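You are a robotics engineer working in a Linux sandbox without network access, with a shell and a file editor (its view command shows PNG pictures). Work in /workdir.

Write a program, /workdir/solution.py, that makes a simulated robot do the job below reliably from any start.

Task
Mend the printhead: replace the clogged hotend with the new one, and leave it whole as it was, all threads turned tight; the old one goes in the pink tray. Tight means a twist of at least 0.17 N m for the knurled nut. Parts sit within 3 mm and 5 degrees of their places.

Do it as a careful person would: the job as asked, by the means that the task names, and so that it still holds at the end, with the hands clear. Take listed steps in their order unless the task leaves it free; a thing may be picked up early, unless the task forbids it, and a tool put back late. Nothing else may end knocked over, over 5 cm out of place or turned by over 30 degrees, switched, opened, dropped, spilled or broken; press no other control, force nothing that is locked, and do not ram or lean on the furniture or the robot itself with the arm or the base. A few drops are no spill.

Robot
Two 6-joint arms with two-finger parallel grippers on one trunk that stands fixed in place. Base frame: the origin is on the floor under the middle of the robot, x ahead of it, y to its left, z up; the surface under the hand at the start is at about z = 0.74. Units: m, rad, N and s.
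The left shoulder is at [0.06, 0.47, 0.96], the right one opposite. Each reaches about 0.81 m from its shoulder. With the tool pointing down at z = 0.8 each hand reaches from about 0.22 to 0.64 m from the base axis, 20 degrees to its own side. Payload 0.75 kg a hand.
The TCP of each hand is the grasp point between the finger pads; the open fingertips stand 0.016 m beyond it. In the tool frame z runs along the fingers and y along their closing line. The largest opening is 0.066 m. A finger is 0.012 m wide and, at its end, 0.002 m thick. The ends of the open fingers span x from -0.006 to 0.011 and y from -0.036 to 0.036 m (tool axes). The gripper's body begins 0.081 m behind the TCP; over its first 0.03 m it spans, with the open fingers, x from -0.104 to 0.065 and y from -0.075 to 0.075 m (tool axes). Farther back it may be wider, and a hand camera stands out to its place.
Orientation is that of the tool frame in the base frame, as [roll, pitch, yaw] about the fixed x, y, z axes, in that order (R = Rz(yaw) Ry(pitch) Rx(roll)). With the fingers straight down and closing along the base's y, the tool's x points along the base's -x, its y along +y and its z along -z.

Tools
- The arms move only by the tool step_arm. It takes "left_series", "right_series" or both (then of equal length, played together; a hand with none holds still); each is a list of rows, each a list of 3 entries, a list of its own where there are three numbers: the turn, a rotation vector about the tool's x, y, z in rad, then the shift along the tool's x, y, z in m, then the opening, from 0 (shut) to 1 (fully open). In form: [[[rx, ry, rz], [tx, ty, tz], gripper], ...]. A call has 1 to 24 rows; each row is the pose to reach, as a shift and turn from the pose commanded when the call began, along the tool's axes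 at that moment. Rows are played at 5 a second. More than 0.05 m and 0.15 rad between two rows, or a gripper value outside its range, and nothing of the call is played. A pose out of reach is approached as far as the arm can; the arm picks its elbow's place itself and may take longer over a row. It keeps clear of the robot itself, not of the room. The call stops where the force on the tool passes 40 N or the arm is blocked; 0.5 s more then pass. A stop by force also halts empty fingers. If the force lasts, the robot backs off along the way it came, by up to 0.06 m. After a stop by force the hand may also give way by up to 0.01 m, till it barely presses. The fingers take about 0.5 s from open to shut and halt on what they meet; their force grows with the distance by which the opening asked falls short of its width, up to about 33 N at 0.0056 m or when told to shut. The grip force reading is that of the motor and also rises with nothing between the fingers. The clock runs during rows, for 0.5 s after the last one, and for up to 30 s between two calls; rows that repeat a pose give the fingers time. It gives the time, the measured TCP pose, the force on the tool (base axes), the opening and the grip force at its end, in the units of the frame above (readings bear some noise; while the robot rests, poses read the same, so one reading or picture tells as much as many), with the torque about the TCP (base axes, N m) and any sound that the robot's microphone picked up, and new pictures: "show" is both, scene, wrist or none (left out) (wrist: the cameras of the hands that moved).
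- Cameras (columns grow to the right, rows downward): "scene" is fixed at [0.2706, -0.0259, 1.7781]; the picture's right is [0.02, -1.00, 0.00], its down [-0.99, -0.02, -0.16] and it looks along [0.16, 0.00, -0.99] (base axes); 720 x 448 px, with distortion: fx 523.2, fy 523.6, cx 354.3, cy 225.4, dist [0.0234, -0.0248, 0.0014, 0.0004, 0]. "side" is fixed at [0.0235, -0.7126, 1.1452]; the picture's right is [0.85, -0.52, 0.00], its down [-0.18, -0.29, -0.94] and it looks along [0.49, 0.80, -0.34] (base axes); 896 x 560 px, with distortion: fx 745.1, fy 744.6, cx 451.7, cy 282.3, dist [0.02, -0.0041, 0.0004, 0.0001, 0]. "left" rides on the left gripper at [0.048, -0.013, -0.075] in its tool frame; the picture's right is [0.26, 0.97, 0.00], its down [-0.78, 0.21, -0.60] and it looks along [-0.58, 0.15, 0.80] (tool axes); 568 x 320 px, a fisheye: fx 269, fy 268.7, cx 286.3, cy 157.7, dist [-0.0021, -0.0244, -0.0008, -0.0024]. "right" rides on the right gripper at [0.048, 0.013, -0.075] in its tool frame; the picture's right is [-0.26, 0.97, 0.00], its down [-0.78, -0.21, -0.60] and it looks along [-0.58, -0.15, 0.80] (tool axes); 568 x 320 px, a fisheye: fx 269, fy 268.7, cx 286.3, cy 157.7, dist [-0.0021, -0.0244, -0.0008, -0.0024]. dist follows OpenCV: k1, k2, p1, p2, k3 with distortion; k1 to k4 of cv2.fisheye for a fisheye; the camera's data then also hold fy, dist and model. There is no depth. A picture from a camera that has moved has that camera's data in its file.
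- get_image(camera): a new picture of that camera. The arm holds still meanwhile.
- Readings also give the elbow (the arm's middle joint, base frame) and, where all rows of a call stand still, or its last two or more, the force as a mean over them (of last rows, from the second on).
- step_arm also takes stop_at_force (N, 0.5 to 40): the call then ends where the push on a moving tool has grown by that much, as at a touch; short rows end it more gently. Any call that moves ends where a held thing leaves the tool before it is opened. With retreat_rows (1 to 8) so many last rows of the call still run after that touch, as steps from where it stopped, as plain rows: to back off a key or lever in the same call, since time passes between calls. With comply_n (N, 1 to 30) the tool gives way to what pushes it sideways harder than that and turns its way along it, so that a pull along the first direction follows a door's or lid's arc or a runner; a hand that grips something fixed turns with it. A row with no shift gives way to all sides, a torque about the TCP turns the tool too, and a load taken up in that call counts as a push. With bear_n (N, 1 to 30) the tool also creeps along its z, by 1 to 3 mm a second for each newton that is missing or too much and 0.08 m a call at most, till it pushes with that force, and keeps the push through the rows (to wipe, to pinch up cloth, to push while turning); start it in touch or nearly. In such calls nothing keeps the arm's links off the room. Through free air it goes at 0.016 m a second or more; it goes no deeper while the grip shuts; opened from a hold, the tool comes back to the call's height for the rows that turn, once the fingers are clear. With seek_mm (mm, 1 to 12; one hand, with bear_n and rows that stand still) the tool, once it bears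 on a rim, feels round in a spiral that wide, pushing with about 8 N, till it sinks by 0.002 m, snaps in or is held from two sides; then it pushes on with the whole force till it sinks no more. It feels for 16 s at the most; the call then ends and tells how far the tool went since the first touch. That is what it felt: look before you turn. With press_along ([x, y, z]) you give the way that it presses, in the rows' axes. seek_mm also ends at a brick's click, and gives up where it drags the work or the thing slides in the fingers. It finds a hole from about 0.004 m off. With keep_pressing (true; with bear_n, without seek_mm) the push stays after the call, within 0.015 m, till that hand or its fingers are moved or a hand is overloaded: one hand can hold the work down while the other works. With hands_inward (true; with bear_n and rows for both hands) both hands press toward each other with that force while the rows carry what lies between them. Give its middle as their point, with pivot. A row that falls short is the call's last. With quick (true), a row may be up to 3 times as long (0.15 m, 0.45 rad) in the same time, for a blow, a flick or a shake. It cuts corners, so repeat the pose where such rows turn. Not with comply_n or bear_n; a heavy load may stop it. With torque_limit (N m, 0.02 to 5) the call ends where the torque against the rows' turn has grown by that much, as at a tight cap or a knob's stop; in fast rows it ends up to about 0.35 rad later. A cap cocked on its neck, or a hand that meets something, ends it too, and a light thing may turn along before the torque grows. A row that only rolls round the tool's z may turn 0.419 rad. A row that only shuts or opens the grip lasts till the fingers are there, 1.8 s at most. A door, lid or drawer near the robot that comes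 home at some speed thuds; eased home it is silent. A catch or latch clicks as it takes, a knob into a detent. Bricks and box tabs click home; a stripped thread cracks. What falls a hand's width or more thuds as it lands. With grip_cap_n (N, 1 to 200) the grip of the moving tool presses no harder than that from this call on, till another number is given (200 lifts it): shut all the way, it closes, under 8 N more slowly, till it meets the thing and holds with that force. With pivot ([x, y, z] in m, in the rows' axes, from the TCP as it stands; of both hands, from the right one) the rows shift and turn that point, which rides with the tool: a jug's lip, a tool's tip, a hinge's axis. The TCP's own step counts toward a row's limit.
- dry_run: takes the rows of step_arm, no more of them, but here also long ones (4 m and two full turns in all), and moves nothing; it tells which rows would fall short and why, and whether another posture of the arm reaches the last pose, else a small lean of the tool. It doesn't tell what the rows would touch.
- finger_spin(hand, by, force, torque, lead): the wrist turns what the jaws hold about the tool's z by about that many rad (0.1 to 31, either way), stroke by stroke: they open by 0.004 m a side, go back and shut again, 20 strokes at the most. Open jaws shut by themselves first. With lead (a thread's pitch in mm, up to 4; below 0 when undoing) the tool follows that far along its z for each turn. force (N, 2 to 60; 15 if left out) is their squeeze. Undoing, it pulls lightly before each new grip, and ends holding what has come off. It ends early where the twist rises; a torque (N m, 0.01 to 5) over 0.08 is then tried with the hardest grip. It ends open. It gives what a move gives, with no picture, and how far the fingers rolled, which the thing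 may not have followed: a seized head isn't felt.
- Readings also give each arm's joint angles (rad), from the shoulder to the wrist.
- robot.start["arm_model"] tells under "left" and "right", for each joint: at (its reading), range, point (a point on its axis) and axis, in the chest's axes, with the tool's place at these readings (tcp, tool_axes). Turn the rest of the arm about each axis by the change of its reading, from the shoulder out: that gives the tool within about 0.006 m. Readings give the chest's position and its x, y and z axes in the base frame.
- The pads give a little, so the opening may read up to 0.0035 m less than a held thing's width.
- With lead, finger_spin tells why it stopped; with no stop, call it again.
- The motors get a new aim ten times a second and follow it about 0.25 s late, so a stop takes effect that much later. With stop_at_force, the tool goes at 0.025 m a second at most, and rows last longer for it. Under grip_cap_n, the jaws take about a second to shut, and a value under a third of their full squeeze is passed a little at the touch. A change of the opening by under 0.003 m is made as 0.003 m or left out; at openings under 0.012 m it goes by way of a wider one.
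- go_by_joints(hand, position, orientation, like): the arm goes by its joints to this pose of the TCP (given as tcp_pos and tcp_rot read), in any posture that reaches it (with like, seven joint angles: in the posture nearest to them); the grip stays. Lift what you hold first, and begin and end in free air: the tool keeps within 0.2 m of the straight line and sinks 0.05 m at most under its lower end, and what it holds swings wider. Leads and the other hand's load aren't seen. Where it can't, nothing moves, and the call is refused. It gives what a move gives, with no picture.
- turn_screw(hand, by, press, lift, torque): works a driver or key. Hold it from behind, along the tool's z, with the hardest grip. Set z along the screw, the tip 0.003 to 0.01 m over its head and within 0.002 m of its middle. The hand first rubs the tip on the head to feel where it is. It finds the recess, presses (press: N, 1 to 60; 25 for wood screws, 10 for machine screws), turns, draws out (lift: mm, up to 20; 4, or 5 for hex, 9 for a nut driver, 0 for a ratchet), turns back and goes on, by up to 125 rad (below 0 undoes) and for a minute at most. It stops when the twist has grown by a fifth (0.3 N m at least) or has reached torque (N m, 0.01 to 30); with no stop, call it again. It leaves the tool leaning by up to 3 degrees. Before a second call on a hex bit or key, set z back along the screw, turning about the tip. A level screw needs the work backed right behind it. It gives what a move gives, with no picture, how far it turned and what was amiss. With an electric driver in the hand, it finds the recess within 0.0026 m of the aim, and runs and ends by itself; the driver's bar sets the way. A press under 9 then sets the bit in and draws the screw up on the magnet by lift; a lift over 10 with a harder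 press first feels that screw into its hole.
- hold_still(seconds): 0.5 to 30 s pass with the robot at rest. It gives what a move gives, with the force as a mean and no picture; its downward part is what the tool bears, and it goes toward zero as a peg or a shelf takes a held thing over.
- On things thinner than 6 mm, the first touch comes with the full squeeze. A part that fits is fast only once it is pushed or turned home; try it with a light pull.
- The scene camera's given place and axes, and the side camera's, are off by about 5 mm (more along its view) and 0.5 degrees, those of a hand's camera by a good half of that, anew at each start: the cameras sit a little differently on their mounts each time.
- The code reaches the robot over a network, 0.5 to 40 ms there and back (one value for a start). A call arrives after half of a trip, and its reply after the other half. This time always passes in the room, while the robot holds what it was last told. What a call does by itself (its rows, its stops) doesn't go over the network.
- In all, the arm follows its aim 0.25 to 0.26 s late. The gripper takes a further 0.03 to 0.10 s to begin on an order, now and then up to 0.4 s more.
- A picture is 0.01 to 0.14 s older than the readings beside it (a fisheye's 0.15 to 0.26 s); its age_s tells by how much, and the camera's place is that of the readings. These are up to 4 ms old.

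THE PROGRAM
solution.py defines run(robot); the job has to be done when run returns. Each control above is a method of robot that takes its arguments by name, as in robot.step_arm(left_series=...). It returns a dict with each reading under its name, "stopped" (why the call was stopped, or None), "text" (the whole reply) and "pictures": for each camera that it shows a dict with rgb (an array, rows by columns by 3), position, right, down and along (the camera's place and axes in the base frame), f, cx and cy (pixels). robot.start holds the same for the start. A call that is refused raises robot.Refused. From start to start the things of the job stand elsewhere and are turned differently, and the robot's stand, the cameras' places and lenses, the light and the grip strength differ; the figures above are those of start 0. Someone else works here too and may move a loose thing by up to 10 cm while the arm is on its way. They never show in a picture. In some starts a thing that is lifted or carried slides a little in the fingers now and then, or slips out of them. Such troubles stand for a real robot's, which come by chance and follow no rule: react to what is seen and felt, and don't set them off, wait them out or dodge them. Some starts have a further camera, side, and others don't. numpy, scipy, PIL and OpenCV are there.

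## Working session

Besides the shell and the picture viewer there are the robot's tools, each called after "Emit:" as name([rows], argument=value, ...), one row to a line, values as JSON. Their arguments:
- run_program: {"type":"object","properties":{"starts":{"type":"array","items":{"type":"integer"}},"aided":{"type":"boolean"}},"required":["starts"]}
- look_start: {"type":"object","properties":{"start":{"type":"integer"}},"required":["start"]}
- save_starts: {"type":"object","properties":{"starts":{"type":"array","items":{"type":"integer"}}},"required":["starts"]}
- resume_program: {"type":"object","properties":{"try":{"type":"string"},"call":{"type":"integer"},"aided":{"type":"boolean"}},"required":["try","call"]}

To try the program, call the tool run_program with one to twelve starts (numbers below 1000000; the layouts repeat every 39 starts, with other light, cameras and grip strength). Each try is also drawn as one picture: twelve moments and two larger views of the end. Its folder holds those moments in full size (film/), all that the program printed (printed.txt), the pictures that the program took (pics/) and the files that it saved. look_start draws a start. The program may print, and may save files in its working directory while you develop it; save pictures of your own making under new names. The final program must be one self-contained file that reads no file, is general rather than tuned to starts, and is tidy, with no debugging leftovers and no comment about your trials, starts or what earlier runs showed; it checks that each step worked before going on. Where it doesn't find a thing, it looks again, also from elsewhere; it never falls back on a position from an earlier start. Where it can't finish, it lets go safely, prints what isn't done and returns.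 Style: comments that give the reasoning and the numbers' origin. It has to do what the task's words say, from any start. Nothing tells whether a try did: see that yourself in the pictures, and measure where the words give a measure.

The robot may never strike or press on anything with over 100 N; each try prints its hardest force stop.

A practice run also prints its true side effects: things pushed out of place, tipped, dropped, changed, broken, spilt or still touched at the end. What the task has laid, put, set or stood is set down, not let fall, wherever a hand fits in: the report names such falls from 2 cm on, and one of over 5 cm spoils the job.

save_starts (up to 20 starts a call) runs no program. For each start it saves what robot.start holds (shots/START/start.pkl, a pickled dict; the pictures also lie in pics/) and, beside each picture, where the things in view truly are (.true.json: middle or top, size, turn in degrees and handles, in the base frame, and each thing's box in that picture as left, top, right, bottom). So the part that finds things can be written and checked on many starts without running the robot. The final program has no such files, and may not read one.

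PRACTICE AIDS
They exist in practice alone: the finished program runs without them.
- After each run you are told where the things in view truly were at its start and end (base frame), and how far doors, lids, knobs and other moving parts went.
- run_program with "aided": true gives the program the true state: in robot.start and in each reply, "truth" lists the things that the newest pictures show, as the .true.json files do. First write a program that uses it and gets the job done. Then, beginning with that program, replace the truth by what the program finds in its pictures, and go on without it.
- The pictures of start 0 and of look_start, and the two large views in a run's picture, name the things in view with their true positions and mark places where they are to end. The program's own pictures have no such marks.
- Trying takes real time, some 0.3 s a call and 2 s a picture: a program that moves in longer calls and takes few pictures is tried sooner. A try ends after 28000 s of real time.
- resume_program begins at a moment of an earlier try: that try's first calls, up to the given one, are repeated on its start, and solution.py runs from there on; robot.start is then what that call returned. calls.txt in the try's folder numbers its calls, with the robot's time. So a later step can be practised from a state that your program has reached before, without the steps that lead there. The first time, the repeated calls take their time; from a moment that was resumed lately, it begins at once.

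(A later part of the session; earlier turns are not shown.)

```bash
cd /workdir/dev; cat job.py
```

```text
# ---------------------------------------------------------------- the job

STROKE = rad(316)               # of the last joint, which ends at 175 degrees either way
RISE = PITCH * STROKE / (2 * np.pi)
TALLEST = 76.                   # the head with its cover on


class Job(World):

    def __init__(self, robot):
        super().__init__(robot)
        self.first_place = self.work_place = self.head.T     # of the head
        self.blocked = []           # places on the board where something unknown was felt
        self.friction = .06         # N m, in the left wrist's twist reading
        self.snapped = False        # whether the cover was heard to snap in

    # ------------------------------------------------------------ moving

    def travel(self, hand, goal, opening=None):
        """Up, across above everything on the way, and down to the goal."""
        start, load = hand.T, hand.load
        carried = np.vstack([[(0, -35, TIP), (0, 35, TIP)]] + ([apply(load.local, load.shape.corners)] if load else []))
        hang = max(-(np.vstack([carried, GRIPPER_BODY.corners]) @ T[2, :3]).min() for T in (start, goal))
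        a, way = start[:2, 3], (goal - start)[:2, 3]
        # A load is carried low, so that it wouldn't fall far. An empty hand keeps above all
        # things, wherever someone may have put them.
        top = BOARD_TOP + (8 if load or norm(way) < 25 else TALLEST - 8)
        wide = 150 if max(start[2, 2], goal[2, 2]) > -.8 else norm(carried[:, :2], axis=1).max() + 15
        for shape, T in self.obstacles(load, self.board):
            X = apply(T, shape.points[::4])
            beside = X[:, :2] - a - np.clip((X[:, :2] - a) @ way / (way @ way + 1e-9), 0, 1)[:, None] * way
            top = np.max(X[norm(beside, axis=1) < wide, 2], initial=top)
        level = top + hang + (14 if load else 22)
        if start[2, 3] < level - 3:
            hand.go(raised(start, level - start[2, 3]))
        if goal[2, 3] < level - 3:
            hand.go(raised(goal, level - goal[2, 3]), opening)
        hand.go(goal, opening)

    def rest(self, hand):
        """Out of the overhead camera's view and of the other hand's way, high above the board's end."""
        T = pose((330, 480 if hand is self.left else -480, 1000)) @ upright(0)
        if norm(hand.miss(T)[:3]) > 40:
            self.travel(hand, T)

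    def back_off(self, hand):
        """Off the work: up, and back along the fingers if they lean."""
        if hand.T[2, 3] < BOARD_TOP + 130:
            hand.go(raised(hand.T @ pose((0, 0, -15)), 15), step=8, free=False)
            if hand.T[2, 2] > -.85:
                hand.go(hand.T @ pose((0, 0, -80)))

    # ------------------------------------------------------------ looking

    def look(self, hand, doubts=()):
        """Take the hand's bearings, check what it holds, and look at the things named; gives what was seen."""
        wanted = {hand.load: loose(1.2, .03)} if hand.load and hand.load.holder is hand else {}
        wanted.update(doubts)
        marks = {t: t.local for t in self.placed() if t.holder in (None, self.head) and t not in (self.head, self.board, *wanted)}
        doubts = {**{t: lying(.7, .01) if t.holder else lying(2, .02) for t in marks}, **wanted, self.board: lying(0, 0)}
        if not self.head.lost:
            doubts[self.head] = doubts.pop(self.head, lying(1.5, .015))
        self.pic = self.picture(hand)
        seen = self.observe(hand, self.pic, doubts, wanted)
        # The other things serve as landmarks, but a glimpse of them is not worth keeping.
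        for thing, local in marks.items():
            thing.local = local
        return seen

    def view(self, hand, at, height):
        """A pose within reach, about so high above the board, from which the hand's camera looks down on a place."""
        toward = (hand.shoulder - at)[:2]
        # The camera is on the shoulder's side and looks outward past the fingertips, 22 degrees
        # off the tool's axis; leaning toward the shoulder brings the wrist nearer still.
        ahead = (height + 75) * np.tan(rad(22)) - 48
        for lean in (0, 10, 20, 30, 40):
            T = (flat(at[0], at[1], BOARD_TOP) @ upright(np.arctan2(toward[1], toward[0]) + np.pi)
                 @ pose(rv=(0, -rad(lean), 0)) @ pose((ahead, 0, -height)))
            if hand.stretch(T) < REACH - 10:
                break
        return T

    def survey(self):
        """Find the head and its board from overhead, or else with the left hand's camera."""
        self.rest(self.left)
        self.rest(self.right)
        for eye in (self.overhead, self.left):
            if eye is self.left:
                self.left.go(self.view(eye, AHEAD, 280))
            self.head.lost = self.board.lost = True
            if self.search(eye, self.picture(eye), self.head, AHEAD, 350):
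                # The head stands in the middle of its board.
                self.board.T, self.board.lost = self.head.T, False
                pic = self.picture(eye)
                if self.board in self.observe(eye, pic, {self.head: lying(6, .06), self.board: lying(10, .03)}):
                    break
        else:
            self.head.lost = self.board.lost = True
            raise Trouble('the printhead was not found')
        self.first_place = self.work_place = self.head.T
        for thing in (self.tray, self.new):
            self.search(eye, pic, thing, self.board.T[:3, 3], 380, share=.25)

    def find(self, hand, thing):
        """Look for a lost thing: where it was last, where the overhead camera sees it, then all along the board."""
        def near(at):
            T = self.view(hand, at, 165 if thing in (self.head, self.tray) else 105)
            if hand.strain(T) > 1:
                return False
            self.travel(hand, T, None if hand.load else WIDEST)
            self.look(hand)
            return self.search(hand, self.pic, thing, at, 150)

        def from_overhead():
            self.rest(self.left)
            self.rest(self.right)
            eye = self.overhead
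            eye.blur(loose(1.5, .002))
            pic = self.picture(eye)
            self.observe(eye, pic, {t: lying(0, 0) for t in (self.head, self.board) if not t.lost})
            found = self.search(eye, pic, thing, self.board.T[:3, 3], 400, share=.25)
            thing.lose()
            return found and near(thing.middle()[:3, 3])
        thing.lose()
        if not (near(thing.middle()[:3, 3]) or from_overhead()
                or any(near(apply(self.board.T, (x, y, 0))) for x in range(-280, 281, 140) for y in (-70, 70))):
            raise Trouble('the %s was not found' % thing.name)
        if thing.seat is not None:
            self.in_seat(thing)

    def take_bearings(self, hand):
        """A hand's readings and the overhead camera disagree by up to 3 cm: the head shows by how much."""
        if not self.head.lost:
            self.travel(hand, self.view(hand, self.head.T[:3, 3], 165), WIDEST)
        if self.head.lost or self.head not in self.look(hand, {self.head: lying(3, .02)}):
            self.find(hand, self.head)

    def see(self, hand, thing):
        """Look at a thing near the fingers; it must be there, or somewhere in the picture."""
        if thing.holder is self.head:
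            if self.head not in self.look(hand, {thing: lying(.7, .01)}):
                raise Trouble('the printhead is not where it was')
        elif thing not in self.look(hand, {thing: thing.doubt(4)}):
            thing.lose()
            if not self.search(hand, self.pic, thing, thing.middle()[:3, 3], 130):
                self.find(hand, thing)

    def off_seat(self, thing):
        return twist(inv(self.head.T @ thing.seat) @ thing.T)

    def in_seat(self, thing):
        """Whether a part sits in its place (a nut: anywhere on its stud). If so, it rides with the head."""
        off, height, tilt = self.off_seat(thing), 0., rad(5)
        note('seat', thing.name, off)
        if thing in self.nuts:
            height, tilt = np.clip(off[2], 0, THREAD), rad(9)
            off[2:] = off[2] - height, tilt_of(thing.T), 0, 0
        if norm(off[:3]) > 2.8 or norm(off[3:]) > tilt:
            return False
        thing.holder, thing.local = self.head, raised(thing.seat, height)
        return True

    def on_head(self, thing):
        return (np.abs(apply(inv(self.head.T), thing.middle()[:3, 3])[:2]) < 95).all()

    # ------------------------------------------------------------ picking up and setting down

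    def awkward(self, hand, T, opening, obstacles):
        """0 for a pose that is within easy reach and leaves the gripper room."""
        strain = hand.strain(T)
        return strain + (max(0, 2.5 - self.clearance(T, opening, obstacles)) / 3 if strain < 2 else 0)

    def best_hold(self, hand, thing, holds, gape, goals):
        """The first of the holds that does here and at one of the goals."""
        def cost(rank):
            T = thing.T @ holds[rank]
            here = hand.strain(T) if thing.holder is self.head else self.awkward(hand, T, gape, self.obstacles(thing))
            there = min((hand.strain(goal @ holds[rank]) for goal in goals), default=0)
            # A nut is round: let the camera look toward the head.
            liking = T[:3, 0] @ unit((self.head.T - thing.T)[:3, 3]) + 1 if thing in self.nuts else rank // 2 + .3 * (rank % 2)
            return here + there + .12 * liking
        return holds[min(range(len(holds)), key=cost)]

    def approach(self, hand, thing, holds, gape, goals=()):
        """Bring the open fingers round a thing. Tells whether it still lay as it was thought to."""
        grip = self.best_hold(hand, thing, holds, gape, goals)
        above = grip @ pose((0, 0, -48))
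        self.travel(hand, thing.T @ above, gape)
        self.see(hand, thing)
        # Where the fingers have little room, look once more just above the thing.
        for back in (14, 0) if thing in (self.old, self.new) else (0,):
            off = hand.miss(thing.T @ above)
            if norm(np.cross(off[:3], hand.T[:3, 2])) > 18 or norm(off[3:]) > .25:
                return False
            hand.go(thing.T @ grip @ pose((0, 0, -back)), step=12)
            self.see(hand, thing)
            if norm(hand.miss(thing.T @ grip @ pose((0, 0, -back)))[:3]) > 9:
                self.back_off(hand)
                return False
            hand.settle(thing.T @ grip @ pose((0, 0, -back)), 1.3)
        return True

    def reach_for(self, hand, thing, goals=(), holds=None):
        for _ in range(5):
            if thing.lost:
                self.find(hand, thing)
            if tilt_of(thing.T) > rad(55):
                self.tip_over(hand, thing)
            elif self.approach(hand, thing, holds or thing.holds, thing.gape + 3 * (not self.on_head(thing)), goals):
                return
        raise Trouble('the %s is not lying still' % thing.name)

    def pick(self, hand, thing, goals=(), holds=None):
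        """Take a thing, and lift it slowly and straight off its guides or the board."""
        self.reach_for(hand, thing, goals, holds)
        height = thing.entry + 10 if self.on_head(thing) else 12
        hand.take(thing, thing.width)
        hand.go(raised(hand.T, height), step=5, free=False)

    def tip_over(self, hand, thing):
        """Turn a thing that lies on its side so far that it falls flat when it is let go on the board."""
        if thing.tipping is None:
            raise Trouble('the %s lies on its side' % thing.name)
        holds, width, turn = thing.tipping
        if not self.approach(hand, thing, [inv(thing.rests[1]) @ T for T in holds], width + 9):
            return
        hand.take(thing, width)
        hand.go(raised(hand.T, 15), step=5, free=False)
        self.look(hand)
        turned, long = hand.T @ pose(rv=turn) @ thing.local, np.argmax(thing.high - thing.low)
        lie = flat(0, 0, 0, long * np.pi / 2 - np.arctan2(turned[1, long], turned[0, long])) @ turned
        lie[:3, 3] += np.r_[(thing.shape.centre - apply(lie, thing.shape.centre))[:2], -apply(lie, thing.shape.corners)[:, 2].min()]
        places = [(T @ lie, lack + .02 * norm((T - thing.T)[:2, 3])) for T, lack in self.free_places(thing, rad(np.arange(0, 360, 45)))]
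        T = self.best_place(hand, places)
        self.travel(hand, raised(T, 15) @ inv(thing.local))
        self.look(hand)
        hand.go(raised(T, 1) @ inv(thing.local), step=5, free=False)
        hand.release(width + 12)
        thing.lose()
        self.back_off(hand)

    def put(self, hand, T):
        """Set what the hand holds down at the pose T."""
        thing = hand.load
        self.travel(hand, raised(T, 20) @ inv(thing.local))
        self.look(hand)
        # The arm gives by about 2 mm before its weight is off the thing.
        hand.touch_down(raised(T, -2) @ inv(thing.local))
        if (thing.T - T)[2, 3] > 4:
            self.blocked.append(thing.T)
            raise Trouble('something lies where the %s was to go' % thing.name)
        hand.release(thing.gape + 3)
        thing.T = T @ flat(*twist(inv(T) @ thing.T)[:2])
        hand.go(raised(hand.T, 26), step=15)
        self.see(hand, thing)

    def free_places(self, thing, turns):
        """Poses on the board for a thing, with how much room (mm) each lacks for it and for the fingers."""
        boxes = [(self.board.T, (x - a, y - b), (x + a, y + b), 14) for x, y, a, b, _ in RIBS]
        boxes.append((self.work_place, self.head.low, self.head.high, 27))
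        boxes += [(T, (-30, -30), (30, 30), 45) for T in self.blocked]
        for other in self.placed():
            if other.holder is None and other not in (thing, self.board):
                gap = 45 if other is self.new else 35 if self.cover in (thing, other) else 27
                boxes.append((other.T, other.low, other.high, gap))
        taken, wanted = [], []
        for T, low, high, gap in boxes:
            points = list(product(*(np.linspace(a, b, int((b - a) / 10) + 2) for a, b in zip(low[:2], high[:2])), [0]))
            taken.append(apply(inv(self.board.T) @ T, points)[:, :2])
            wanted.append(np.full(len(points), gap))
        taken, wanted = np.vstack(taken), np.concatenate(wanted)
        middles = np.mgrid[-350:351:10, -130:91:10].reshape(2, -1).T
        half = (thing.high - thing.low)[:2] / 2
        for turn in turns:
            R = flat(0, 0, 0, turn)[:2, :2]
            gaps = norm(np.maximum(np.abs((taken @ R)[None] - (middles @ R)[:, None]) - half, 0), axis=2)
            lack = np.maximum((wanted - gaps).max(1), 0)
            fits = (np.abs(middles) + np.abs(R) @ half < (362, 142)).all(1) & (gaps.min(1) > 4)
            for xy, short in zip(middles[fits], lack[fits]):
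                yield self.board.T @ flat(*xy, 0, turn) @ flat(*-thing.shape.centre[:2]), short

    def best_place(self, hand, places):
        """Of poses with their costs, the one that is best if reach and room for the gripper count too."""
        thing, best, least = hand.load, None, np.inf
< truncated lines 287-440 >
...t is heard to snap."""
        hand, cover = self.left, self.cover
        if cover.lost:
            self.find(hand, cover)
        hand.sounds = []
        if cover.holder is self.head:
            self.reach_for(hand, cover)
            hand.take(cover, cover.width)
        else:
            self.insert(cover, 2.)
        for force in range(3, 31, 3):
            pushed = hand.push((0, 0, -force), (3.3, 0, TIP))
            self.snapped |= any('snap' in sound for sound in hand.sounds)
            note('press', force, hand.force, self.off_seat(cover))
            if not pushed or hand.force[2] > (20 if self.snapped else 35):
                break
        self.let_go_in_place(cover)
        if not self.snapped:
            raise Trouble('the cover has not snapped in')

    # ------------------------------------------------------------ the nuts

    def plan_work_place(self):
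        """Where the head has to stand for the left hand to be upright over both nuts."""
        over = max(self.left.stretch(self.head.T @ nut.seat @ nut.holds[0]) for nut in self.nuts) - REACH
        toward = unit((self.left.shoulder - self.head.T[:3, 3]) * (1, 1, 0))
        self.work_place = pose(toward * (over + 5 if over > 8 else 0)) @ self.head.T

    def slide_head(self, place):
        """Draw the head along the board by its bar, which sits on the studs."""
        hand, bar, head = self.left, self.bar, self.head
        for _ in range(3):
            if norm((place - head.T)[:2, 3]) < 8 and abs(yaw_of(inv(place) @ head.T)) < rad(6):
                return
            self.reach_for(hand, bar, [place @ bar.seat])
            hand.take(bar, bar.width, fixed=True)
            grip = inv(head.T) @ hand.T
            hand.go(place @ grip, step=4, free=False)
            # The arm trails under the head's friction: ask for as much again as is lacking.
            hand.go(pose(hand.miss(place @ grip)[:3] * (1, 1, 0)) @ place @ grip, step=3, free=False)
            hand.press(0)
            T = hand.T @ inv(grip)
            head.T = flat(*T[:2, 3], BOARD_TOP, yaw_of(T))
            hand.release(bar.gape)
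            hand.go(raised(hand.T, 30), step=12)
            if head not in self.look(hand, {head: lying(3, .04)}):
                raise Trouble('the printhead is not where it was drawn')
            note('slid', twist(inv(place) @ head.T))

    def height(self, nut):
        return nut.local[2, 3] - nut.seat[2, 3]

    def set_height(self, nut, height):
        nut.holder, nut.local = self.head, raised(nut.seat, np.clip(height, 0, THREAD))

    def regrip(self, nut, sense, measure):
        """Wind the open hand to where a stroke of this sense begins, and grip the nut; `measure` its height first."""
        hand = self.left
        hand.check(hand.roll(hand.q[5] - sense * STROKE / 2))
        if measure:
            seen = self.look(hand, {nut: np.array([.8, .8, 1.2, 0, 0, 0]), self.head: lying(2, .04)})
            note('nut', nut.local[:3, 3], 'head', twist(inv(self.first_place) @ self.head.T))
            if self.head not in seen or nut not in seen or not self.in_seat(nut):
                nut.lose()
                raise Trouble('the %s is not seen on its stud' % nut.name)
        T = nut.T @ nut.holds[0]
        T = T @ flat(0, 0, 0, yaw_of(inv(T) @ hand.T))
        # A stroke shakes the soft joints out of their places a little.
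        miss = hand.miss(T, (0, 0, TIP))
        note('regrip', miss, deg(hand.sag))
        if norm(miss[:3]) > 2.5 or norm(miss[3:]) > rad(1.5):
            hand.go(T, step=5)
        hand.settle(T, 1.2, tries=3)
        hand.take(nut, nut.width, fixed=True)

    def loosen(self):
        """Break a nut loose. If the twist doesn't fall off, the light head turns along: press it down harder."""
        hand = self.left
        for force in (4, 10, 16):
            hand.press(force)
            hand.check(hand.roll(-rad(24), rad(3)))
            note('loosen', force, hand.torque, deg(hand.lead()[5]), hand.force)
            if abs(hand.torque) < .22:
                return
            hand.check(hand.roll(rad(22), rad(3)))
        raise Trouble('a nut does not come loose')

    def unscrew(self, nut):
        """Stroke by stroke till the nut is seen to be at the thread's end; then one more, and lift it."""
        hand = self.left
        self.plan_work_place()
        self.slide_head(self.work_place)
        self.reach_for(hand, nut)
        for stroke in range(13):
            measure = stroke == 1 or self.height(nut) > THREAD - 1.2
            self.regrip(nut, -1, measure)
            last = self.height(nut) > THREAD - (.7 if stroke < 8 else 1.5)
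            if stroke == 0:
                self.loosen()
            # A slight pull lets the hand rise with the nut.
            hand.press(-.5)
            hand.check(hand.roll(hand.q[5] - STROKE / 2))
            self.set_height(nut, self.height(nut) + RISE)
            if last:
                before = hand.T
                nut.hand_to(hand)
                hand.go(raised(before, 6), step=3, free=False)
                seen = self.look(hand)
                note('lifted', self.off_seat(nut))
                if self.head in seen and self.off_seat(nut)[2] > THREAD + 2.5:
                    hand.go(raised(before, 16), step=5, free=False)
                    return
                hand.go(before, step=3, free=False)
                self.set_height(nut, THREAD - RISE)
            hand.press(0)
            hand.release(nut.gape)
        raise Trouble('the %s does not come off' % nut.name)

    def tighten(self, force):
        """A slow stroke, pressing the head down with a force. Gives the highest twist reached, if the nut has seated.

        The twist is read from the motor, so the joint's friction, about 0.06 N m, is taken off. The
        aim is 0.3 N m, well over the 0.17 that are asked; a weak grip slips a little below that.
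        """
        hand = self.left
        while hand.q[5] > rad(5) - STROKE / 2:
            hand.press(force)
            if hand.roll(min(rad(69), hand.q[5] + STROKE / 2), rad(3), torque_limit=.1):
                self.friction += .2 * (-hand.torque - self.friction)
                note('slow', deg(hand.q[5]), deg(hand.lead()[5]), hand.torque)
                continue
            hand.check(True)
            note('stop', deg(hand.q[5]), hand.torque)
            hand.press(force)
            twists, peak = [0.], 0.
            while peak < .3 and len(twists) < 9 and hand.q[5] > -rad(170):
                hand.check(hand.roll(rad(2)))
                twists.append(-hand.torque - self.friction)
                peak = max(peak, np.mean(twists[-2:]))
                note('tight', deg(hand.q[5]), deg(hand.lead()[5]), hand.torque, hand.force)
            if peak > .12:
                return peak
        return 0.

    def screw_on(self, nut):
        hand = self.left
        if nut.lost:
            self.find(hand, nut)
        if nut.holder is self.head:
            self.reach_for(hand, nut)
        else:
            self.plan_work_place()
            self.slide_head(self.work_place)
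            self.insert(nut, THREAD)
            hand.press(0)
            hand.release(nut.gape)
            self.set_height(nut, THREAD)
        slow = 0
        for stroke in range(12):
            # A fast stroke can't be stopped in time, so it is made only well short of the seat.
            self.regrip(nut, 1, stroke in (0, 2) or self.height(nut) < 2.4)
            if self.height(nut) > 2:
                hand.press(3 if self.height(nut) > THREAD - 1.5 else .5)
                hand.check(hand.roll(STROKE))
            elif self.tighten(3 + 3 * min(slow // 2, 4)) > (.24 if slow < 3 else .2):
                hand.press(0)
                hand.release(nut.gape)
                self.set_height(nut, 0)
                hand.go(raised(hand.T, 20), step=12)
                if nut not in self.look(hand, {nut: loose(1.2, .02), self.head: lying(2, .04)}) or not self.in_seat(nut) or self.height(nut) > 2:
                    raise Trouble('the %s is tight, but not down on the bar' % nut.name)
                return self.set_height(nut, 0)
            else:
                slow += 1
            self.set_height(nut, self.height(nut) - RISE)
            hand.press(0)
            hand.release(nut.gape)
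        raise Trouble('the %s does not come tight' % nut.name)

    # ------------------------------------------------------------ the hotends

    def check_new(self):
        """See closely how the new hotend lies, and lay it flat while the board has room for that."""
        self.take_bearings(self.left)
        for _ in range(4):
            self.find(self.left, self.new)
            if tilt_of(self.new.T) < rad(55):
                return
            self.tip_over(self.left, self.new)
        raise Trouble('the new hotend does not lie flat')

    def tray_places(self):
        toward = unit((self.right.shoulder - self.tray.T[:3, 3]) * (1, 1, 0))
        return [(pose(toward * shift) @ self.tray.T @ flat(0, 0, 4, rad(a)) @ flat(*-self.old.shape.centre[:2]), shift / 10)
                for shift in (0, 14) for a in range(0, 360, 30)]

    def meetings(self, grips):
        """Places on the board for the clogged hotend that both hands reach, the left one in one of these grips."""
        def beyond(hand, T, grip):
            lean = np.arccos(-grip[2, 2])
            return max(0, hand.stretch(T @ grip) - REACH + 20) + 8 * lean
        # With its length across the robot's front, each hand can lean toward its own shoulder.
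        for T, lack in self.free_places(self.old, rad([60, 90, 120, 240, 270, 300]) - yaw_of(self.board.T)):
            if lack < 12 and abs(T[1, 3]) < 130:
                far = min(beyond(self.right, T, grip) for grip in self.old.holds[::2])
                yield from ((T, grip, lack + far + beyond(self.left, T, grip)) for grip in grips)

    def plan_meeting(self):
        """The best of those places, and the left hand's grip for it."""
        old, left, right = self.old, self.left, self.right
        grips = [grip for grip in old.holds if left.strain(old.T @ grip) < .5] or old.holds
        obstacles = self.obstacles(old)

        def cost(option):
            T, grip, cost = option
            return cost + 30 * (self.awkward(left, T @ grip, old.gape + 3, obstacles)
                                + min(self.awkward(right, T @ other, old.gape + 3, obstacles) for other in old.holds))
        options = sorted(self.meetings(grips), key=lambda option: option[2])[:240:6]
        if not options:
            raise Trouble('there is no place that both hands reach')
        note('meeting', cost(min(options, key=cost)), twist(inv(self.board.T) @ min(options, key=cost)[0]))
        return min(options, key=cost)[:2]

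    def old_to_tray(self):
        """The tray is beyond the left hand's reach: it lays the clogged hotend where the right one can take it."""
        left, right, old = self.left, self.right, self.old
        if old.lost:
            self.rest(left if old.T[1, 3] < 0 else right)
            self.find(right if old.T[1, 3] < 0 else left, old)
        if self.on_head(old) or old.T[1, 3] > 160 or min(right.strain(old.T @ grip) for grip in old.holds) > 1:
            self.rest(right)
            place, grip = self.plan_meeting()
            self.pick(left, old, holds=[grip])
            self.look(left)
            self.put(left, place)
        self.rest(left)
        if self.tray.lost:
            self.find(right, self.tray)
        if not self.in_tray():
            self.pick(right, old, [T for T, _ in self.tray_places()[::2]])
            self.travel(right, self.view(right, self.tray.T[:3, 3], 100))
            self.see(right, self.tray)
            self.put(right, self.best_place(right, [(T, cost + abs(yaw_of(inv(old.T) @ T))) for T, cost in self.tray_places()]))
        if not self.in_tray():
            raise Trouble('the clogged hotend is not in the tray')
        self.rest(right)

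    def in_tray(self):
        return (np.abs(apply(inv(self.tray.T) @ self.old.T, self.old.shape.corners)) < (58, 56, 32)).all()

    # ------------------------------------------------------------ the whole

    def finish(self):
        self.take_bearings(self.left)
        self.rest(self.left)
        self.rest(self.right)

    def steps(self):
        return [('find the printhead', self.survey),
                ('find the new hotend', self.check_new),
                *[('take the %s off' % part.name, partial(self.take_off, part)) for part in (self.cover, self.duct, *self.nuts, self.bar)],
                ('lay the clogged hotend in the tray', self.old_to_tray),
                *[('put the %s in' % part.name, partial(self.put_on, part)) for part in (self.new, self.bar)],
                *[('tighten the %s' % nut.name, partial(self.screw_on, nut)) for nut in self.nuts],
                ('slide the head back to its place', lambda: self.slide_head(self.first_place)),
                ('put the fan duct on', partial(self.put_on, self.duct)),
                ('snap the cover on', self.cover_on),
                ('take the hands clear', self.finish)]

    def free_hands(self):
        """Leave a part that is on its guides there, set any other down, and get off the work."""
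        for hand in (self.left, self.right):
            thing = hand.load
            if thing is not None:
                off = self.off_seat(thing)
                if thing.holder is self.head or (norm(off[:2]) < 4 and off[2] < thing.entry - 2):
                    hand.press(0)
                    hand.release(thing.gape)
                    thing.lost = thing.holder is not self.head
            self.back_off(hand)
        for hand in (self.right, self.left):
            if hand.load is not None:
                self.park(hand)
            if hand is self.right:
                self.rest(hand)

    def attempt(self, step):
        """Do a step; after trouble, free the hands, take new bearings and go on from what is seen."""
        for again in range(5):
            try:
                if again and not self.board.lost:
                    self.free_hands()
                    self.take_bearings(self.left)
                return step()
            except (Trouble, self.left.robot.Refused) as error:
                trouble = error
                note('!!', trouble)
        raise trouble

    def give_up(self):
        for _ in range(3):
            with suppress(Trouble, self.left.robot.Refused):
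                self.free_hands()
                return self.rest(self.left)


def run(robot):
    job = Job(robot)
    steps = job.steps()
    for i, (_, step) in enumerate(steps):
        try:
            job.attempt(step)
        except (Trouble, robot.Refused) as trouble:
            job.give_up()
            print('Stopped, because %s. Not done: %s.' % (trouble, '; '.join(what for what, _ in steps[i:])))
            return
    print('The printhead is mended.')
```

```bash
cd /workdir/dev; sed -n 285,442p job.py
```

```text
        """Of poses with their costs, the one that is best if reach and room for the gripper count too."""
        thing, best, least = hand.load, None, np.inf
        grip, obstacles = inv(thing.local), self.obstacles(thing)
        places = [(T, cost + max(0, hand.stretch(T @ grip) - REACH + 10)) for T, cost in places]
        for T, cost in sorted(places, key=lambda place: place[1])[:500]:
            if cost > least:
                break
            cost += 30 * self.awkward(hand, T @ grip, thing.gape + 3, obstacles)
            if cost < least:
                best, least = T, cost
        if best is None:
            raise Trouble('there is no room for the %s' % thing.name)
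        note('place', thing.name, least, twist(inv(self.board.T) @ best))
        return best

    def park(self, hand):
        """Set what the hand holds aside on the board: near the head, and turned no more than need be."""
        thing = hand.load
        self.look(hand)
        turn = yaw_of(inv(self.board.T) @ thing.T)
        # The board's right half is kept free for handing the clogged hotend over.
        places = [(T, lack + .03 * norm((T - self.head.T)[:2, 3]) + 2 * abs(yaw_of(inv(thing.T) @ T))
                   + max(0, (inv(self.head.T) @ T)[0, 3] + 60))
                  for T, lack in self.free_places(thing, turn + rad([0, 90, -90]))]
        self.put(hand, self.best_place(hand, places))

    # ------------------------------------------------------------ taking off and putting on

    def take_off(self, thing):
        hand = self.left
        if thing.lost:
            self.find(hand, thing)
        if thing.holder is self.head and thing is self.cover:
            self.pull_cover()
        elif thing.holder is self.head and thing in self.nuts:
            self.unscrew(thing)
        elif self.on_head(thing):
            self.pick(hand, thing)
        if hand.load is not None:
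            self.plan_work_place()
            self.park(hand)

    def insert(self, thing, home=0.):
        """Fetch a part and bring it down over its guides, till it is `home` above its seat."""
        hand = self.left

        def aim(height, aside=(0, 0)):
            return self.head.T @ pose((*aside, height)) @ thing.seat @ inv(thing.local)

        def look():
            if not {self.head, thing} <= set(self.look(hand)):
                raise Trouble('the %s or its seat is not seen well enough' % thing.name)
        self.pick(hand, thing, [self.head.T @ thing.seat])
        self.travel(hand, aim(thing.entry + 20))
        look()
        for attempt in range(7):
            if self.awkward(hand, aim(home), thing.gape, self.obstacles(*self.parts, self.new)) > 1.5:
                raise Trouble('the %s has turned too far in the fingers' % thing.name)
            # The guides leave about 1 mm of play. After two straight tries, feel round the aim.
            aside = (attempt > 1) * .9 * np.array([np.cos(2.5 * attempt), np.sin(2.5 * attempt)])
            hand.go(aim(thing.entry + 4, aside), step=8)
            look()
            hand.settle(aim(thing.entry + 3, aside), .6, thing.local[:3, 3], height=1.5, tries=6)
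            hand.go(aim(max(thing.entry - 6, home - 2), aside), step=2.5, free=False)
            note('insert', attempt, self.off_seat(thing))
            if self.off_seat(thing)[2] < max(thing.entry - 3, home + .5):
                if thing.entry - home > 6:
                    hand.go(aim(home - 2), step=4, free=False)
                look()
                off = self.off_seat(thing)
                note('inserted', off)
                if off[2] < home + 2.3 and norm(off[:2]) < 3.2 and tilt_of(thing.T) < rad(6):
                    return
        raise Trouble('the %s does not go into its place' % thing.name)

    def let_go_in_place(self, thing):
        """Let go of a part, and see from above that it sits in its place."""
        hand = self.left
        hand.press(0)
        hand.release(thing.gape)
        hand.go(raised(hand.T, 24), step=12)
        if not {self.head, thing} <= set(self.look(hand, {thing: loose(1.5, .04)})):
            thing.lose()
        if thing.lost or not self.in_seat(thing):
            raise Trouble('the %s does not sit in its place' % thing.name)

    def put_on(self, thing):
        if thing.lost:
            self.find(self.left, thing)
        if thing.holder is not self.head:
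            self.insert(thing)
            self.let_go_in_place(thing)

    # ------------------------------------------------------------ the cover

    def hold_head_down(self, pull):
        """Press on a free corner of the head's block with the shut right hand, clear of the left one at `pull`."""
        hand = self.right
        others = self.obstacles(self.head) + [(shape, raised(pull, z)) for z in (0, 30)
                                              for shape in (finger_shape(self.cover.gape), GRIPPER_BODY)]

        def stance(bearing, lean, roll, up=0., back=0.):
            return (self.head.T @ flat(49, -38, 28 + up, rad(bearing)) @ pose(rv=(0, rad(lean), 0))
                    @ upright(np.pi - rad(roll)) @ pose((-3.3, 0, -TIP - back)))

        def cost(angles):
            T = stance(*angles)
            return hand.strain(T) + max(0, 12 - self.clearance(T, 0., others)) / 8 + angles[1] / 100
        angles = min(product((-30, -45, -60, -75), (38, 45, 52, 60), (-90, -45, 0)), key=cost)
        note('stance', angles, cost(angles))
        # Shut fingers hide half of the picture, so the looks are taken with open ones, from a little way off.
        self.travel(hand, stance(*angles, 40, 60), WIDEST)
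        self.see(hand, self.duct)
        hand.go(stance(*angles, 22, 25), 40, step=15)
        self.see(hand, self.duct)
        hand.set_fingers(0)
        hand.go(stance(*angles, 6), step=10)
        hand.settle(stance(*angles, 5), 2.)
        hand.go(stance(*angles, -3), step=3, free=False)
        for force in (10, 20):
            hand.press(force)

    def pull_cover(self):
        """The cover's snaps hold up to 25 N and the head weighs about 11 N, so the other hand holds that down."""
        hand, cover = self.left, self.cover
        self.travel(hand, self.view(hand, apply(self.head.T, (-200, 0, 0)), 190))
        self.take_bearings(self.right)
        # The left hand leans away from the right one.
        grip = hold((12, 0, 33.5), 180, 25)
        self.hold_head_down(cover.T @ grip)
        self.reach_for(hand, cover, holds=[grip])
        hand.take(cover, cover.width)
        before, hand.sounds = hand.T, []
        for force in range(4, 33, 3):
            if force == 16 and self.right.force[2] < 30:
                self.right.press(25)
            hand.press(-force)
            note('pull', force, hand.force, hand.T[2, 3] - before[2, 3], self.right.force)
            if hand.sounds or hand.T[2, 3] > before[2, 3] + 14:
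                break
        # Its tabs still drag in their slots, so that the arm trails by up to 10 mm.
        for height in (20, 30):
            hand.go(raised(before, height), step=4, free=False)
            seen = self.look(hand, {cover: loose(2, .07)})
            note('lift', hand.force, hand.T[2, 3] - before[2, 3], self.off_seat(cover))
            if {self.head, cover} <= set(seen) and self.off_seat(cover)[2] > 8:
                break
        else:
            hand.go(before, step=5, free=False)
            raise Trouble('the cover does not come off')
        hand.go(raised(before, 32), step=8)
        self.back_off(self.right)
        self.rest(self.right)

    def cover_on(self):
        """Unpressed, the cover rests about 3 mm above its seat: push harder till it is heard to snap."""
        hand, cover = self.left, self.cover
        if cover.lost:
```

```bash
cd /workdir/dev; cat arm.py dbg.py
```

```text
# ---------------------------------------------------------------- the arms

JOINTS = [0, 1, 3, 4, 5, 6]     # the third reading is of a joint that this arm doesn't have
WIDEST = 66.                    # largest opening
REACH = 582.                    # shoulder to wrist; the straight arm spans 606, and is sluggish near that
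STIFFNESS = np.array([200, 200, 200, 45, 45, 10.])     # N m / rad, from the joints' lag under load


def upright(yaw):
    """Tool pointing down; at yaw 0 the fingers close along y and the camera is on the -x side."""
    return flat(0, 0, 0, yaw) @ np.diag([-1., 1., -1., 1.])


class Arm:
    """One arm in the terms of its own readings (base frame, mm)."""

    def __init__(self, robot, side):
        self.robot, self.side = robot, side
        start = robot.start
        model = start['arm_model'][side]
        axes, chest = np.array(start['chest axes']), np.array(start['chest position'])
        self.at = np.array(model['at'])[JOINTS]
        self.limits = np.array(model['range'])[JOINTS]
        self.points = (np.array(model['point'])[JOINTS] @ axes + chest) * 1000
        self.axes = unit(np.array(model['axis'])[JOINTS] @ axes)
        self.home = pose((np.array(model['tcp']) @ axes + chest) * 1000)
        self.home[:3, :3] = Rot.from_matrix((np.array(model['tool_axes']) @ axes).T).as_matrix()
        self.shoulder, self.wrist = self.points[1], apply(inv(self.home), self.points[4])
        self.sounds = []
        self.take_in(start)
        self.command = self.read.copy()
        self.grip = min(self.opening / WIDEST, 1.)
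        # Friction holds each joint short of its command by `play`, whichever way it comes, and
        # the arm's weight by `sag`. First guesses (degrees); both are learnt from every free move.
        self.play = rad([.12, .75, .4, .15, .25, .2])
        self.sag = rad([.05, -.5, .25, 0., -.2, .1])

    def take_in(self, reply):
        side = self.side
        self.reply = reply
        self.read = pose(np.array(reply[side + '_tcp_pos']) * 1000)
        self.read[:3, :3] = Rot.from_euler('xyz', reply[side + '_tcp_rot']).as_matrix()
        self.q = self.solve(self.read, np.array(reply[side + '_joint angles'])[JOINTS])
        self.opening = reply[side + '_opening'] * 1000
        self.force = np.array(reply[side + '_ft_force'])
        self.torque = np.array(reply[side + '_wrist_torque']) @ self.read[:3, 2]
        self.sounds += [line for line in reply['text'].split('\n') if line.startswith('heard')]

    def forward(self, q):
        """Tool pose at these joint angles, and its Jacobian (turns count as at a lever of 200 mm)."""
        T, axes, points = np.eye(4), [], []
        turns = Rot.from_rotvec(self.axes * (q - self.at)[:, None]).as_matrix()
        for axis, point, R in zip(self.axes, self.points, turns):
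            axes.append(T[:3, :3] @ axis)
            points.append(apply(T, point))
            E = np.eye(4)
            E[:3, :3], E[:3, 3] = R, point - R @ point
            T = T @ E
        T = T @ self.home
        return T, np.hstack([np.cross(axes, T[:3, 3] - points), np.array(axes) * 200]).T

    def solve(self, T, q):
        """Joint angles near q for a tool pose."""
        q = np.array(q, float)
        for _ in range(25):
            F, J = self.forward(q)
            miss = np.r_[T[:3, 3] - F[:3, 3], 200 * Rot.from_matrix(T[:3, :3] @ F[:3, :3].T).as_rotvec()]
            if norm(miss) < .02:
                break
            q += np.clip(np.linalg.solve(J.T @ J + 4 * np.eye(6), J.T @ miss), -.3, .3)
        return q

    def reach(self, q, at, place):
        """q with the shoulder and the elbow turned so that the tool's point `at` comes to a place."""
        q = np.array(q, float)
        for _ in range(25):
            T, J = self.forward(q)
            miss = place - apply(T, at)
            if norm(miss) < .02:
                break
            J = J[:3, :3] + np.cross(J[3:, :3].T, T[:3, :3] @ at).T / 200
            q[:3] += np.clip(np.linalg.solve(J.T @ J + 4 * np.eye(3), J.T @ miss), -.3, .3)
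            q[2] = max(q[2], rad(8))
        return q

    def joints_for(self, T):
        """Joint angles for a tool pose: of the wrist's two ways to take it, the nearer one that is in range."""
        q = self.reach(np.r_[self.q[:3], 0, 0, 0], self.wrist, apply(T, self.wrist))
        F, J = self.forward(q)
        z, y, last = J[3:, 3:].T / 200
        axes = Rot.from_matrix(np.array([np.cross(y, z), y, z]).T)
        a, b, c = (axes.inv() * Rot.from_matrix(T[:3, :3] @ F[:3, :3].T) * axes).as_euler('ZYZ')
        ways = (np.array([(a, b, c), (a + np.pi, -b, c + np.pi)]) * (1, 1, np.sign(z @ last)) + np.pi) % (2 * np.pi) - np.pi
        q[3:] = min(ways, key=lambda w: abs(w[0]) + abs(w[0] - self.q[3]) + 9 * (np.abs(w).max() > rad(170)))
        return self.solve(T, q)

    def path(self, T, step):
        """Joint angles on the way to T. The fingertips go straight, and the wrist's joints turn evenly,
        which keeps them in range and takes them smoothly past the straight wrist."""
        end, tip = self.joints_for(T), np.array([0, 0, TIP])
        a, b = (apply(self.forward(q)[0], tip) for q in (self.q, end))
        n = int(np.ceil(max(norm(b - a) / step, np.abs(end - self.q).max() / .12, 1)))
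        return [self.reach(self.q + s * (end - self.q), tip, a + s * (b - a)) for s in np.arange(1, n + 1) / n]

    @staticmethod
    def line(A, B, step):
        """Poses from A to B, no more than `step` and 0.14 rad apart."""
        x = twist(inv(A) @ B)
        n = int(np.ceil(max(norm(x[:3]) / step, norm(x[3:]) / .14, 1)))
        return [A @ untwist(x * s) for s in np.arange(1, n + 1) / n]

    def play_rows(self, rows, **options):
        """One call, with rows of turn and shift from the commanded pose; tells whether all were played."""
        series = [[x[3:].tolist(), (x[:3] / 1000).tolist(), self.grip] for x in rows]
        self.take_in(self.robot.step_arm(**{self.side + '_series': series}, **options))
        done = not self.reply['stopped'] and 'out of reach' not in self.reply['text']
        self.command = self.command @ untwist(rows[-1]) if done else self.read.copy()
        return done

    def send(self, poses, opening=None, **options):
        """Play commanded poses, with long steps divided."""
        if opening is not None:
            self.grip = float(np.clip(opening / WIDEST, 0, 1))
        poses = [T for A, B in zip([self.command] + poses, poses) for T in self.line(A, B, 48)]
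        return all(self.play_rows([twist(inv(self.command) @ T) for T in poses[i:i + 24]], **options)
                   for i in range(0, len(poses), 24))

    def lead(self):
        """How far each joint's command is ahead of its reading."""
        return self.solve(self.command, self.q) - self.q

    def led(self, lead):
        """The command that lies `lead` ahead of the joints' readings."""
        return self.forward(self.q + lead)[0] @ inv(self.forward(self.q)[0]) @ self.read

    def follow(self, path, opening=None, free=True, **options):
        """Bring the readings along these joint angles: each joint is commanded ahead by its play and sag."""
        start = last = self.q
        lead, way, commands = self.lead(), np.zeros(6), []
        for q in path:
            moving = np.abs(q - last) > rad(.04)
            way, last = np.where(moving, np.sign(q - last), way), np.where(moving, q, last)
            lead = np.where(way != 0, self.sag + way * self.play, np.clip(lead, self.sag - .8 * self.play, self.sag + .8 * self.play))
            commands.append(self.led(q - start + lead))
        done = self.send(commands + commands[-1:], opening, **options)
        if free and done:
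            slid = (way != 0) & (way * (self.q - start) > rad(.3))
            miss = np.clip(np.where(slid, q - self.q, 0), -rad(1), rad(1))
            self.sag += .3 * miss
            self.play = np.clip(self.play + .15 * miss * way, rad(.05), rad(2))
        return done

    def nudge(self, miss, lever, weights):
        """One small correction of the point at `lever` from the TCP (base axes).

        The joints stick and then slip by some 0.2 degrees, so each one that is moved adds an
        error of its own: take the set of joints that promises the least error in all.
        """
        J = self.forward(self.q)[1]
        J[:3] += np.cross(J[3:].T, lever).T / 200
        J, miss = J * weights[:, None], miss * np.repeat([1, 200], 3) * weights

        def outcome(used):
            change = np.linalg.lstsq(J * used, miss, rcond=1e-3)[0] * used
            return np.sum((J @ change - miss) ** 2) + np.sum((rad(.06) * J * used) ** 2) + 500 * change @ change, change
        change = min((outcome(np.array(used)) for used in product((0, 1), repeat=6) if any(used)), key=lambda o: o[0])[1]
        way, lead = np.sign(change), self.lead()
        fresh = change + self.sag + way * self.play
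        # A joint that has had this command already, and stuck, is urged a little harder.
        urged = way * np.maximum(way * fresh, way * lead + rad(.08))
        rest = np.clip(lead, self.sag - .7 * self.play, self.sag + .7 * self.play)
        return self.send([self.led(np.where(way != 0, urged, rest))])

    def push(self, force, at):
        """Lead the joints so far that the point `at` of the tool pushes with this force (N, base axes)."""
        T, J = self.forward(self.q)
        lever = T[:3, :3] @ np.asarray(at, float) / 1000
        bend = J.T @ np.r_[np.asarray(force) / 1000, np.cross(lever, force) / 200] / STIFFNESS
        command = self.led(bend + self.sag + self.play * np.clip(bend / rad(.5), -1, 1))
        return self.send(self.line(self.command, command, 5) + [command])

    def roll(self, angle, step=rad(22), **options):
        """Turn the last joint alone; a row that only rolls may be up to 24 degrees long."""
        left = abs(angle)
        while left > 1e-6:
            now = min(left, 23 * step)
            n = int(np.ceil(now / step - 1e-6))
            rows = [np.array([0, 0, 0, 0, 0, np.sign(angle) * now * min(i, n) / n]) for i in range(1, n + 2)]
            if not self.play_rows(rows, **options):
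                return False
            left -= now
        return True


# ---- development wrapper
import pickle, traceback, sys, glob, time, zlib
np.set_printoptions(precision=1, suppress=True, linewidth=200)
class Rec:
    def __init__(s, robot):
        s.r = robot; s.start = robot.start; s.Refused = robot.Refused; s.n = 0; s.truth = None
    def __getattr__(s, name):
        if name.startswith('__'): raise AttributeError(name)
        def f(**k):
            d = getattr(s.r, name)(**k); s.n += 1
            if name == 'get_image': s.truth = d.get('truth'); s.pic = d['pictures']
            else: s.t = d['t']
            ex = [l for l in d['text'].split('\n') if not l.startswith(('left_', 'right_', 't:', 'chest', 'left joints', 'right joints', 'taken'))]
            if ex and name != 'get_image': print('   [%d]' % s.n, ' | '.join(ex))
            return d
        return f
ROB = None; VIEWS = []
import builtins
LOG = []
def print(*a, **k):
    LOG.append(' '.join(str(x) for x in a))
    with open('log.txt', 'a') as f: f.write(LOG[-1] + '\n')
def note(*a):
    print('  %d' % ROB.n, *[('%.2f' % x if isinstance(x, (float, np.floating)) else x * ([1, 1, 1, 57.3, 57.3, 57.3] if len(x) == 6 else 1) if isinstance(x, np.ndarray) else x) for x in a])
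_fit = World.fit
def fit(s, eye, pic, doubts, camera=True):
    f = _fit(s, eye, pic, doubts, camera); k = [1, 1, 1, 57.3, 57.3, 57.3]
    if camera:
        print('    %d %s' % (ROB.n, eye.name[0]), *['%s %.2f/%d%s' % (SHORT[t.name], sh, n, ' %s' % (x * k) if norm(x * k) > 1.5 else '') for t, sh, n, x in zip(doubts, f.share, f.count, f.steps) if n or doubts[t][0] not in (.7, 2, 1.5, 0)], '| cam %.1f %.1f w %.2f m %.0f' % (norm(f.steps[-1][:3]), 57.3 * norm(f.steps[-1][3:]), f.whole, f.merit))
    return f
SHORT = {'board': 'brd', 'tray': 'tray', 'printhead': 'head', 'new hotend': 'new', 'clogged hotend': 'old', 'cover': 'cov', 'fan duct': 'duct', 'clamp bar': 'bar', 'left nut': 'nL', 'right nut': 'nR'}
World.fit = fit
_pic = World.picture
def picture(s, eye):
    flush(s)
    pic = _pic(s, eye); s._last = (ROB.n, eye, ROB.pic[eye.name], eye.gain.copy(), eye.read.copy(), {t.name: t.T for t in s.placed()}, eye.camera)
    return pic
def flush(s):
    l = s.__dict__.pop('_last', None)
    if l:
        n, eye, d, gain, read, before, cam0 = l; d = dict(d); d['rgb'] = cv2.imencode('.jpg', d['rgb'], [1, 93])[1]
        VIEWS.append(dict(n=n, eye=eye.name, pic=d, gain=gain, camera=eye.camera, things={t.name: t.T for t in s.placed()}, before=before, cam0=cam0,
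                          hands=[(h.opening, h.T) for h in (s.left, s.right)], truth=ROB.truth, mount=eye.mount, cov=eye.cov, read=read, q=getattr(eye, 'q', None), holders={t.name: getattr(t.holder, 'name', None) for t in s.placed()}))
World.picture = picture
_rows = Arm.play_rows
def play_rows(s, rows, **k):
    flush(JOB); return _rows(s, rows, **k)
Arm.play_rows = play_rows
_settle = Hand.settle
def settle(s, T, within, at=(0, 0, TIP), **k):
    n = ROB.n; m = s.miss(T, at); _settle(s, T, within, at, **k)
    if ROB.n > n: note('settle', ROB.n - n, m, s.miss(T, at))
Hand.settle = settle
def freeze(job):
    ids = {id(o): k for k, o in [('L', job.left), ('R', job.right), ('O', job.overhead)] + [(t.name, t) for t in job.things]}
    ok = (np.ndarray, list, float, int, bool, type(None), dict, np.floating, np.bool_)
    fz = lambda o, keys=None: {k: ('ref', ids[id(v)]) if id(v) in ids else v for k, v in o.__dict__.items() if (id(v) in ids or isinstance(v, ok)) and (keys is None or k in keys) and k not in ('_last', 'things', 'parts', 'nuts')}
    return dict(job=fz(job), **{k: fz(o) for k, o in [('L', job.left), ('R', job.right), ('O', job.overhead)]}, **{t.name: fz(t, STATE) for t in job.things})
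STATE = ('holder', 'local', 'lost')
def thaw(job, st):
    obj = dict(job=job, L=job.left, R=job.right, O=job.overhead, **{t.name: t for t in job.things})
    for k, d in st.items():
        for a, v in d.items(): setattr(obj[k], a, obj[v[1]] if isinstance(v, tuple) else v)
def compare(job):
    if not ROB.truth: return
    b = [t for t in ROB.truth if t['name'] == 'printhead']
    if not b: return
    H = flat(*np.array(b[0]['centre'][:2]) * 1e3, 749, rad(b[0]['yaw'])) @ flat(0, -5)
    items = ['%s %s %.0f/%.0f' % (t['name'], apply(inv(H), np.array(t['centre']) * 1e3), t['yaw'] - b[0]['yaw'], t['tilt']) for t in ROB.truth if 'centre' in t and t['name'] not in ('printhead', 'print head leaflet')]
    print('   truth', '; '.join(i for i in items if i not in SAID)); SAID.update(items)
SAID = set()
def run(robot):
    global ROB, JOB
    ROB = Rec(robot); first = 0
    if RESUME:
        ROB.n, first, st, ROB.start = pickle.load(open('/workdir/runs/%03d_start%d/state%02d.pkl' % RESUME, 'rb'))
    JOB = job = Job(ROB)
    if RESUME: thaw(job, st)
    start = {k: v for k, v in ROB.start.items()}
    try:
        if EXPERIMENT: return EXPERIMENT(job)
        for i, (what, step) in list(enumerate(job.steps()))[first:]:
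            flush(job); pickle.dump((ROB.n, i, freeze(job), start), open('state%02d.pkl' % i, 'wb'))
            print('== %d call %d t %.0f cpu %.0f: %s' % (i, ROB.n, getattr(ROB, 't', 0) if 't' in ROB.__dict__ else 0, time.process_time(), what))
            (job.attempt(step) if hasattr(job, 'attempt') else step()); compare(job)
            if i == LAST: flush(job); pickle.dump((ROB.n, i + 1, freeze(job), start), open("state%02d.pkl" % (i + 1), "wb")); break
        print('== finished call %d t %.0f cpu %.0f' % (ROB.n, ROB.t, time.process_time()))
    except Exception:
        print(traceback.format_exc())
        if hasattr(job, 'give_up'): job.give_up()
    finally:
        flush(job); pickle.dump(VIEWS, open('views.pkl', 'wb')); builtins.print([l for l in LOG if l.startswith('== ')][-1], '|', LOG[-1][-200:] if not LOG[-1].startswith('==') else '', '| troubles', sum('!!' in l for l in LOG))
VERBOSE = True; RESUME = None; LAST = 99; EXPERIMENT = None
```

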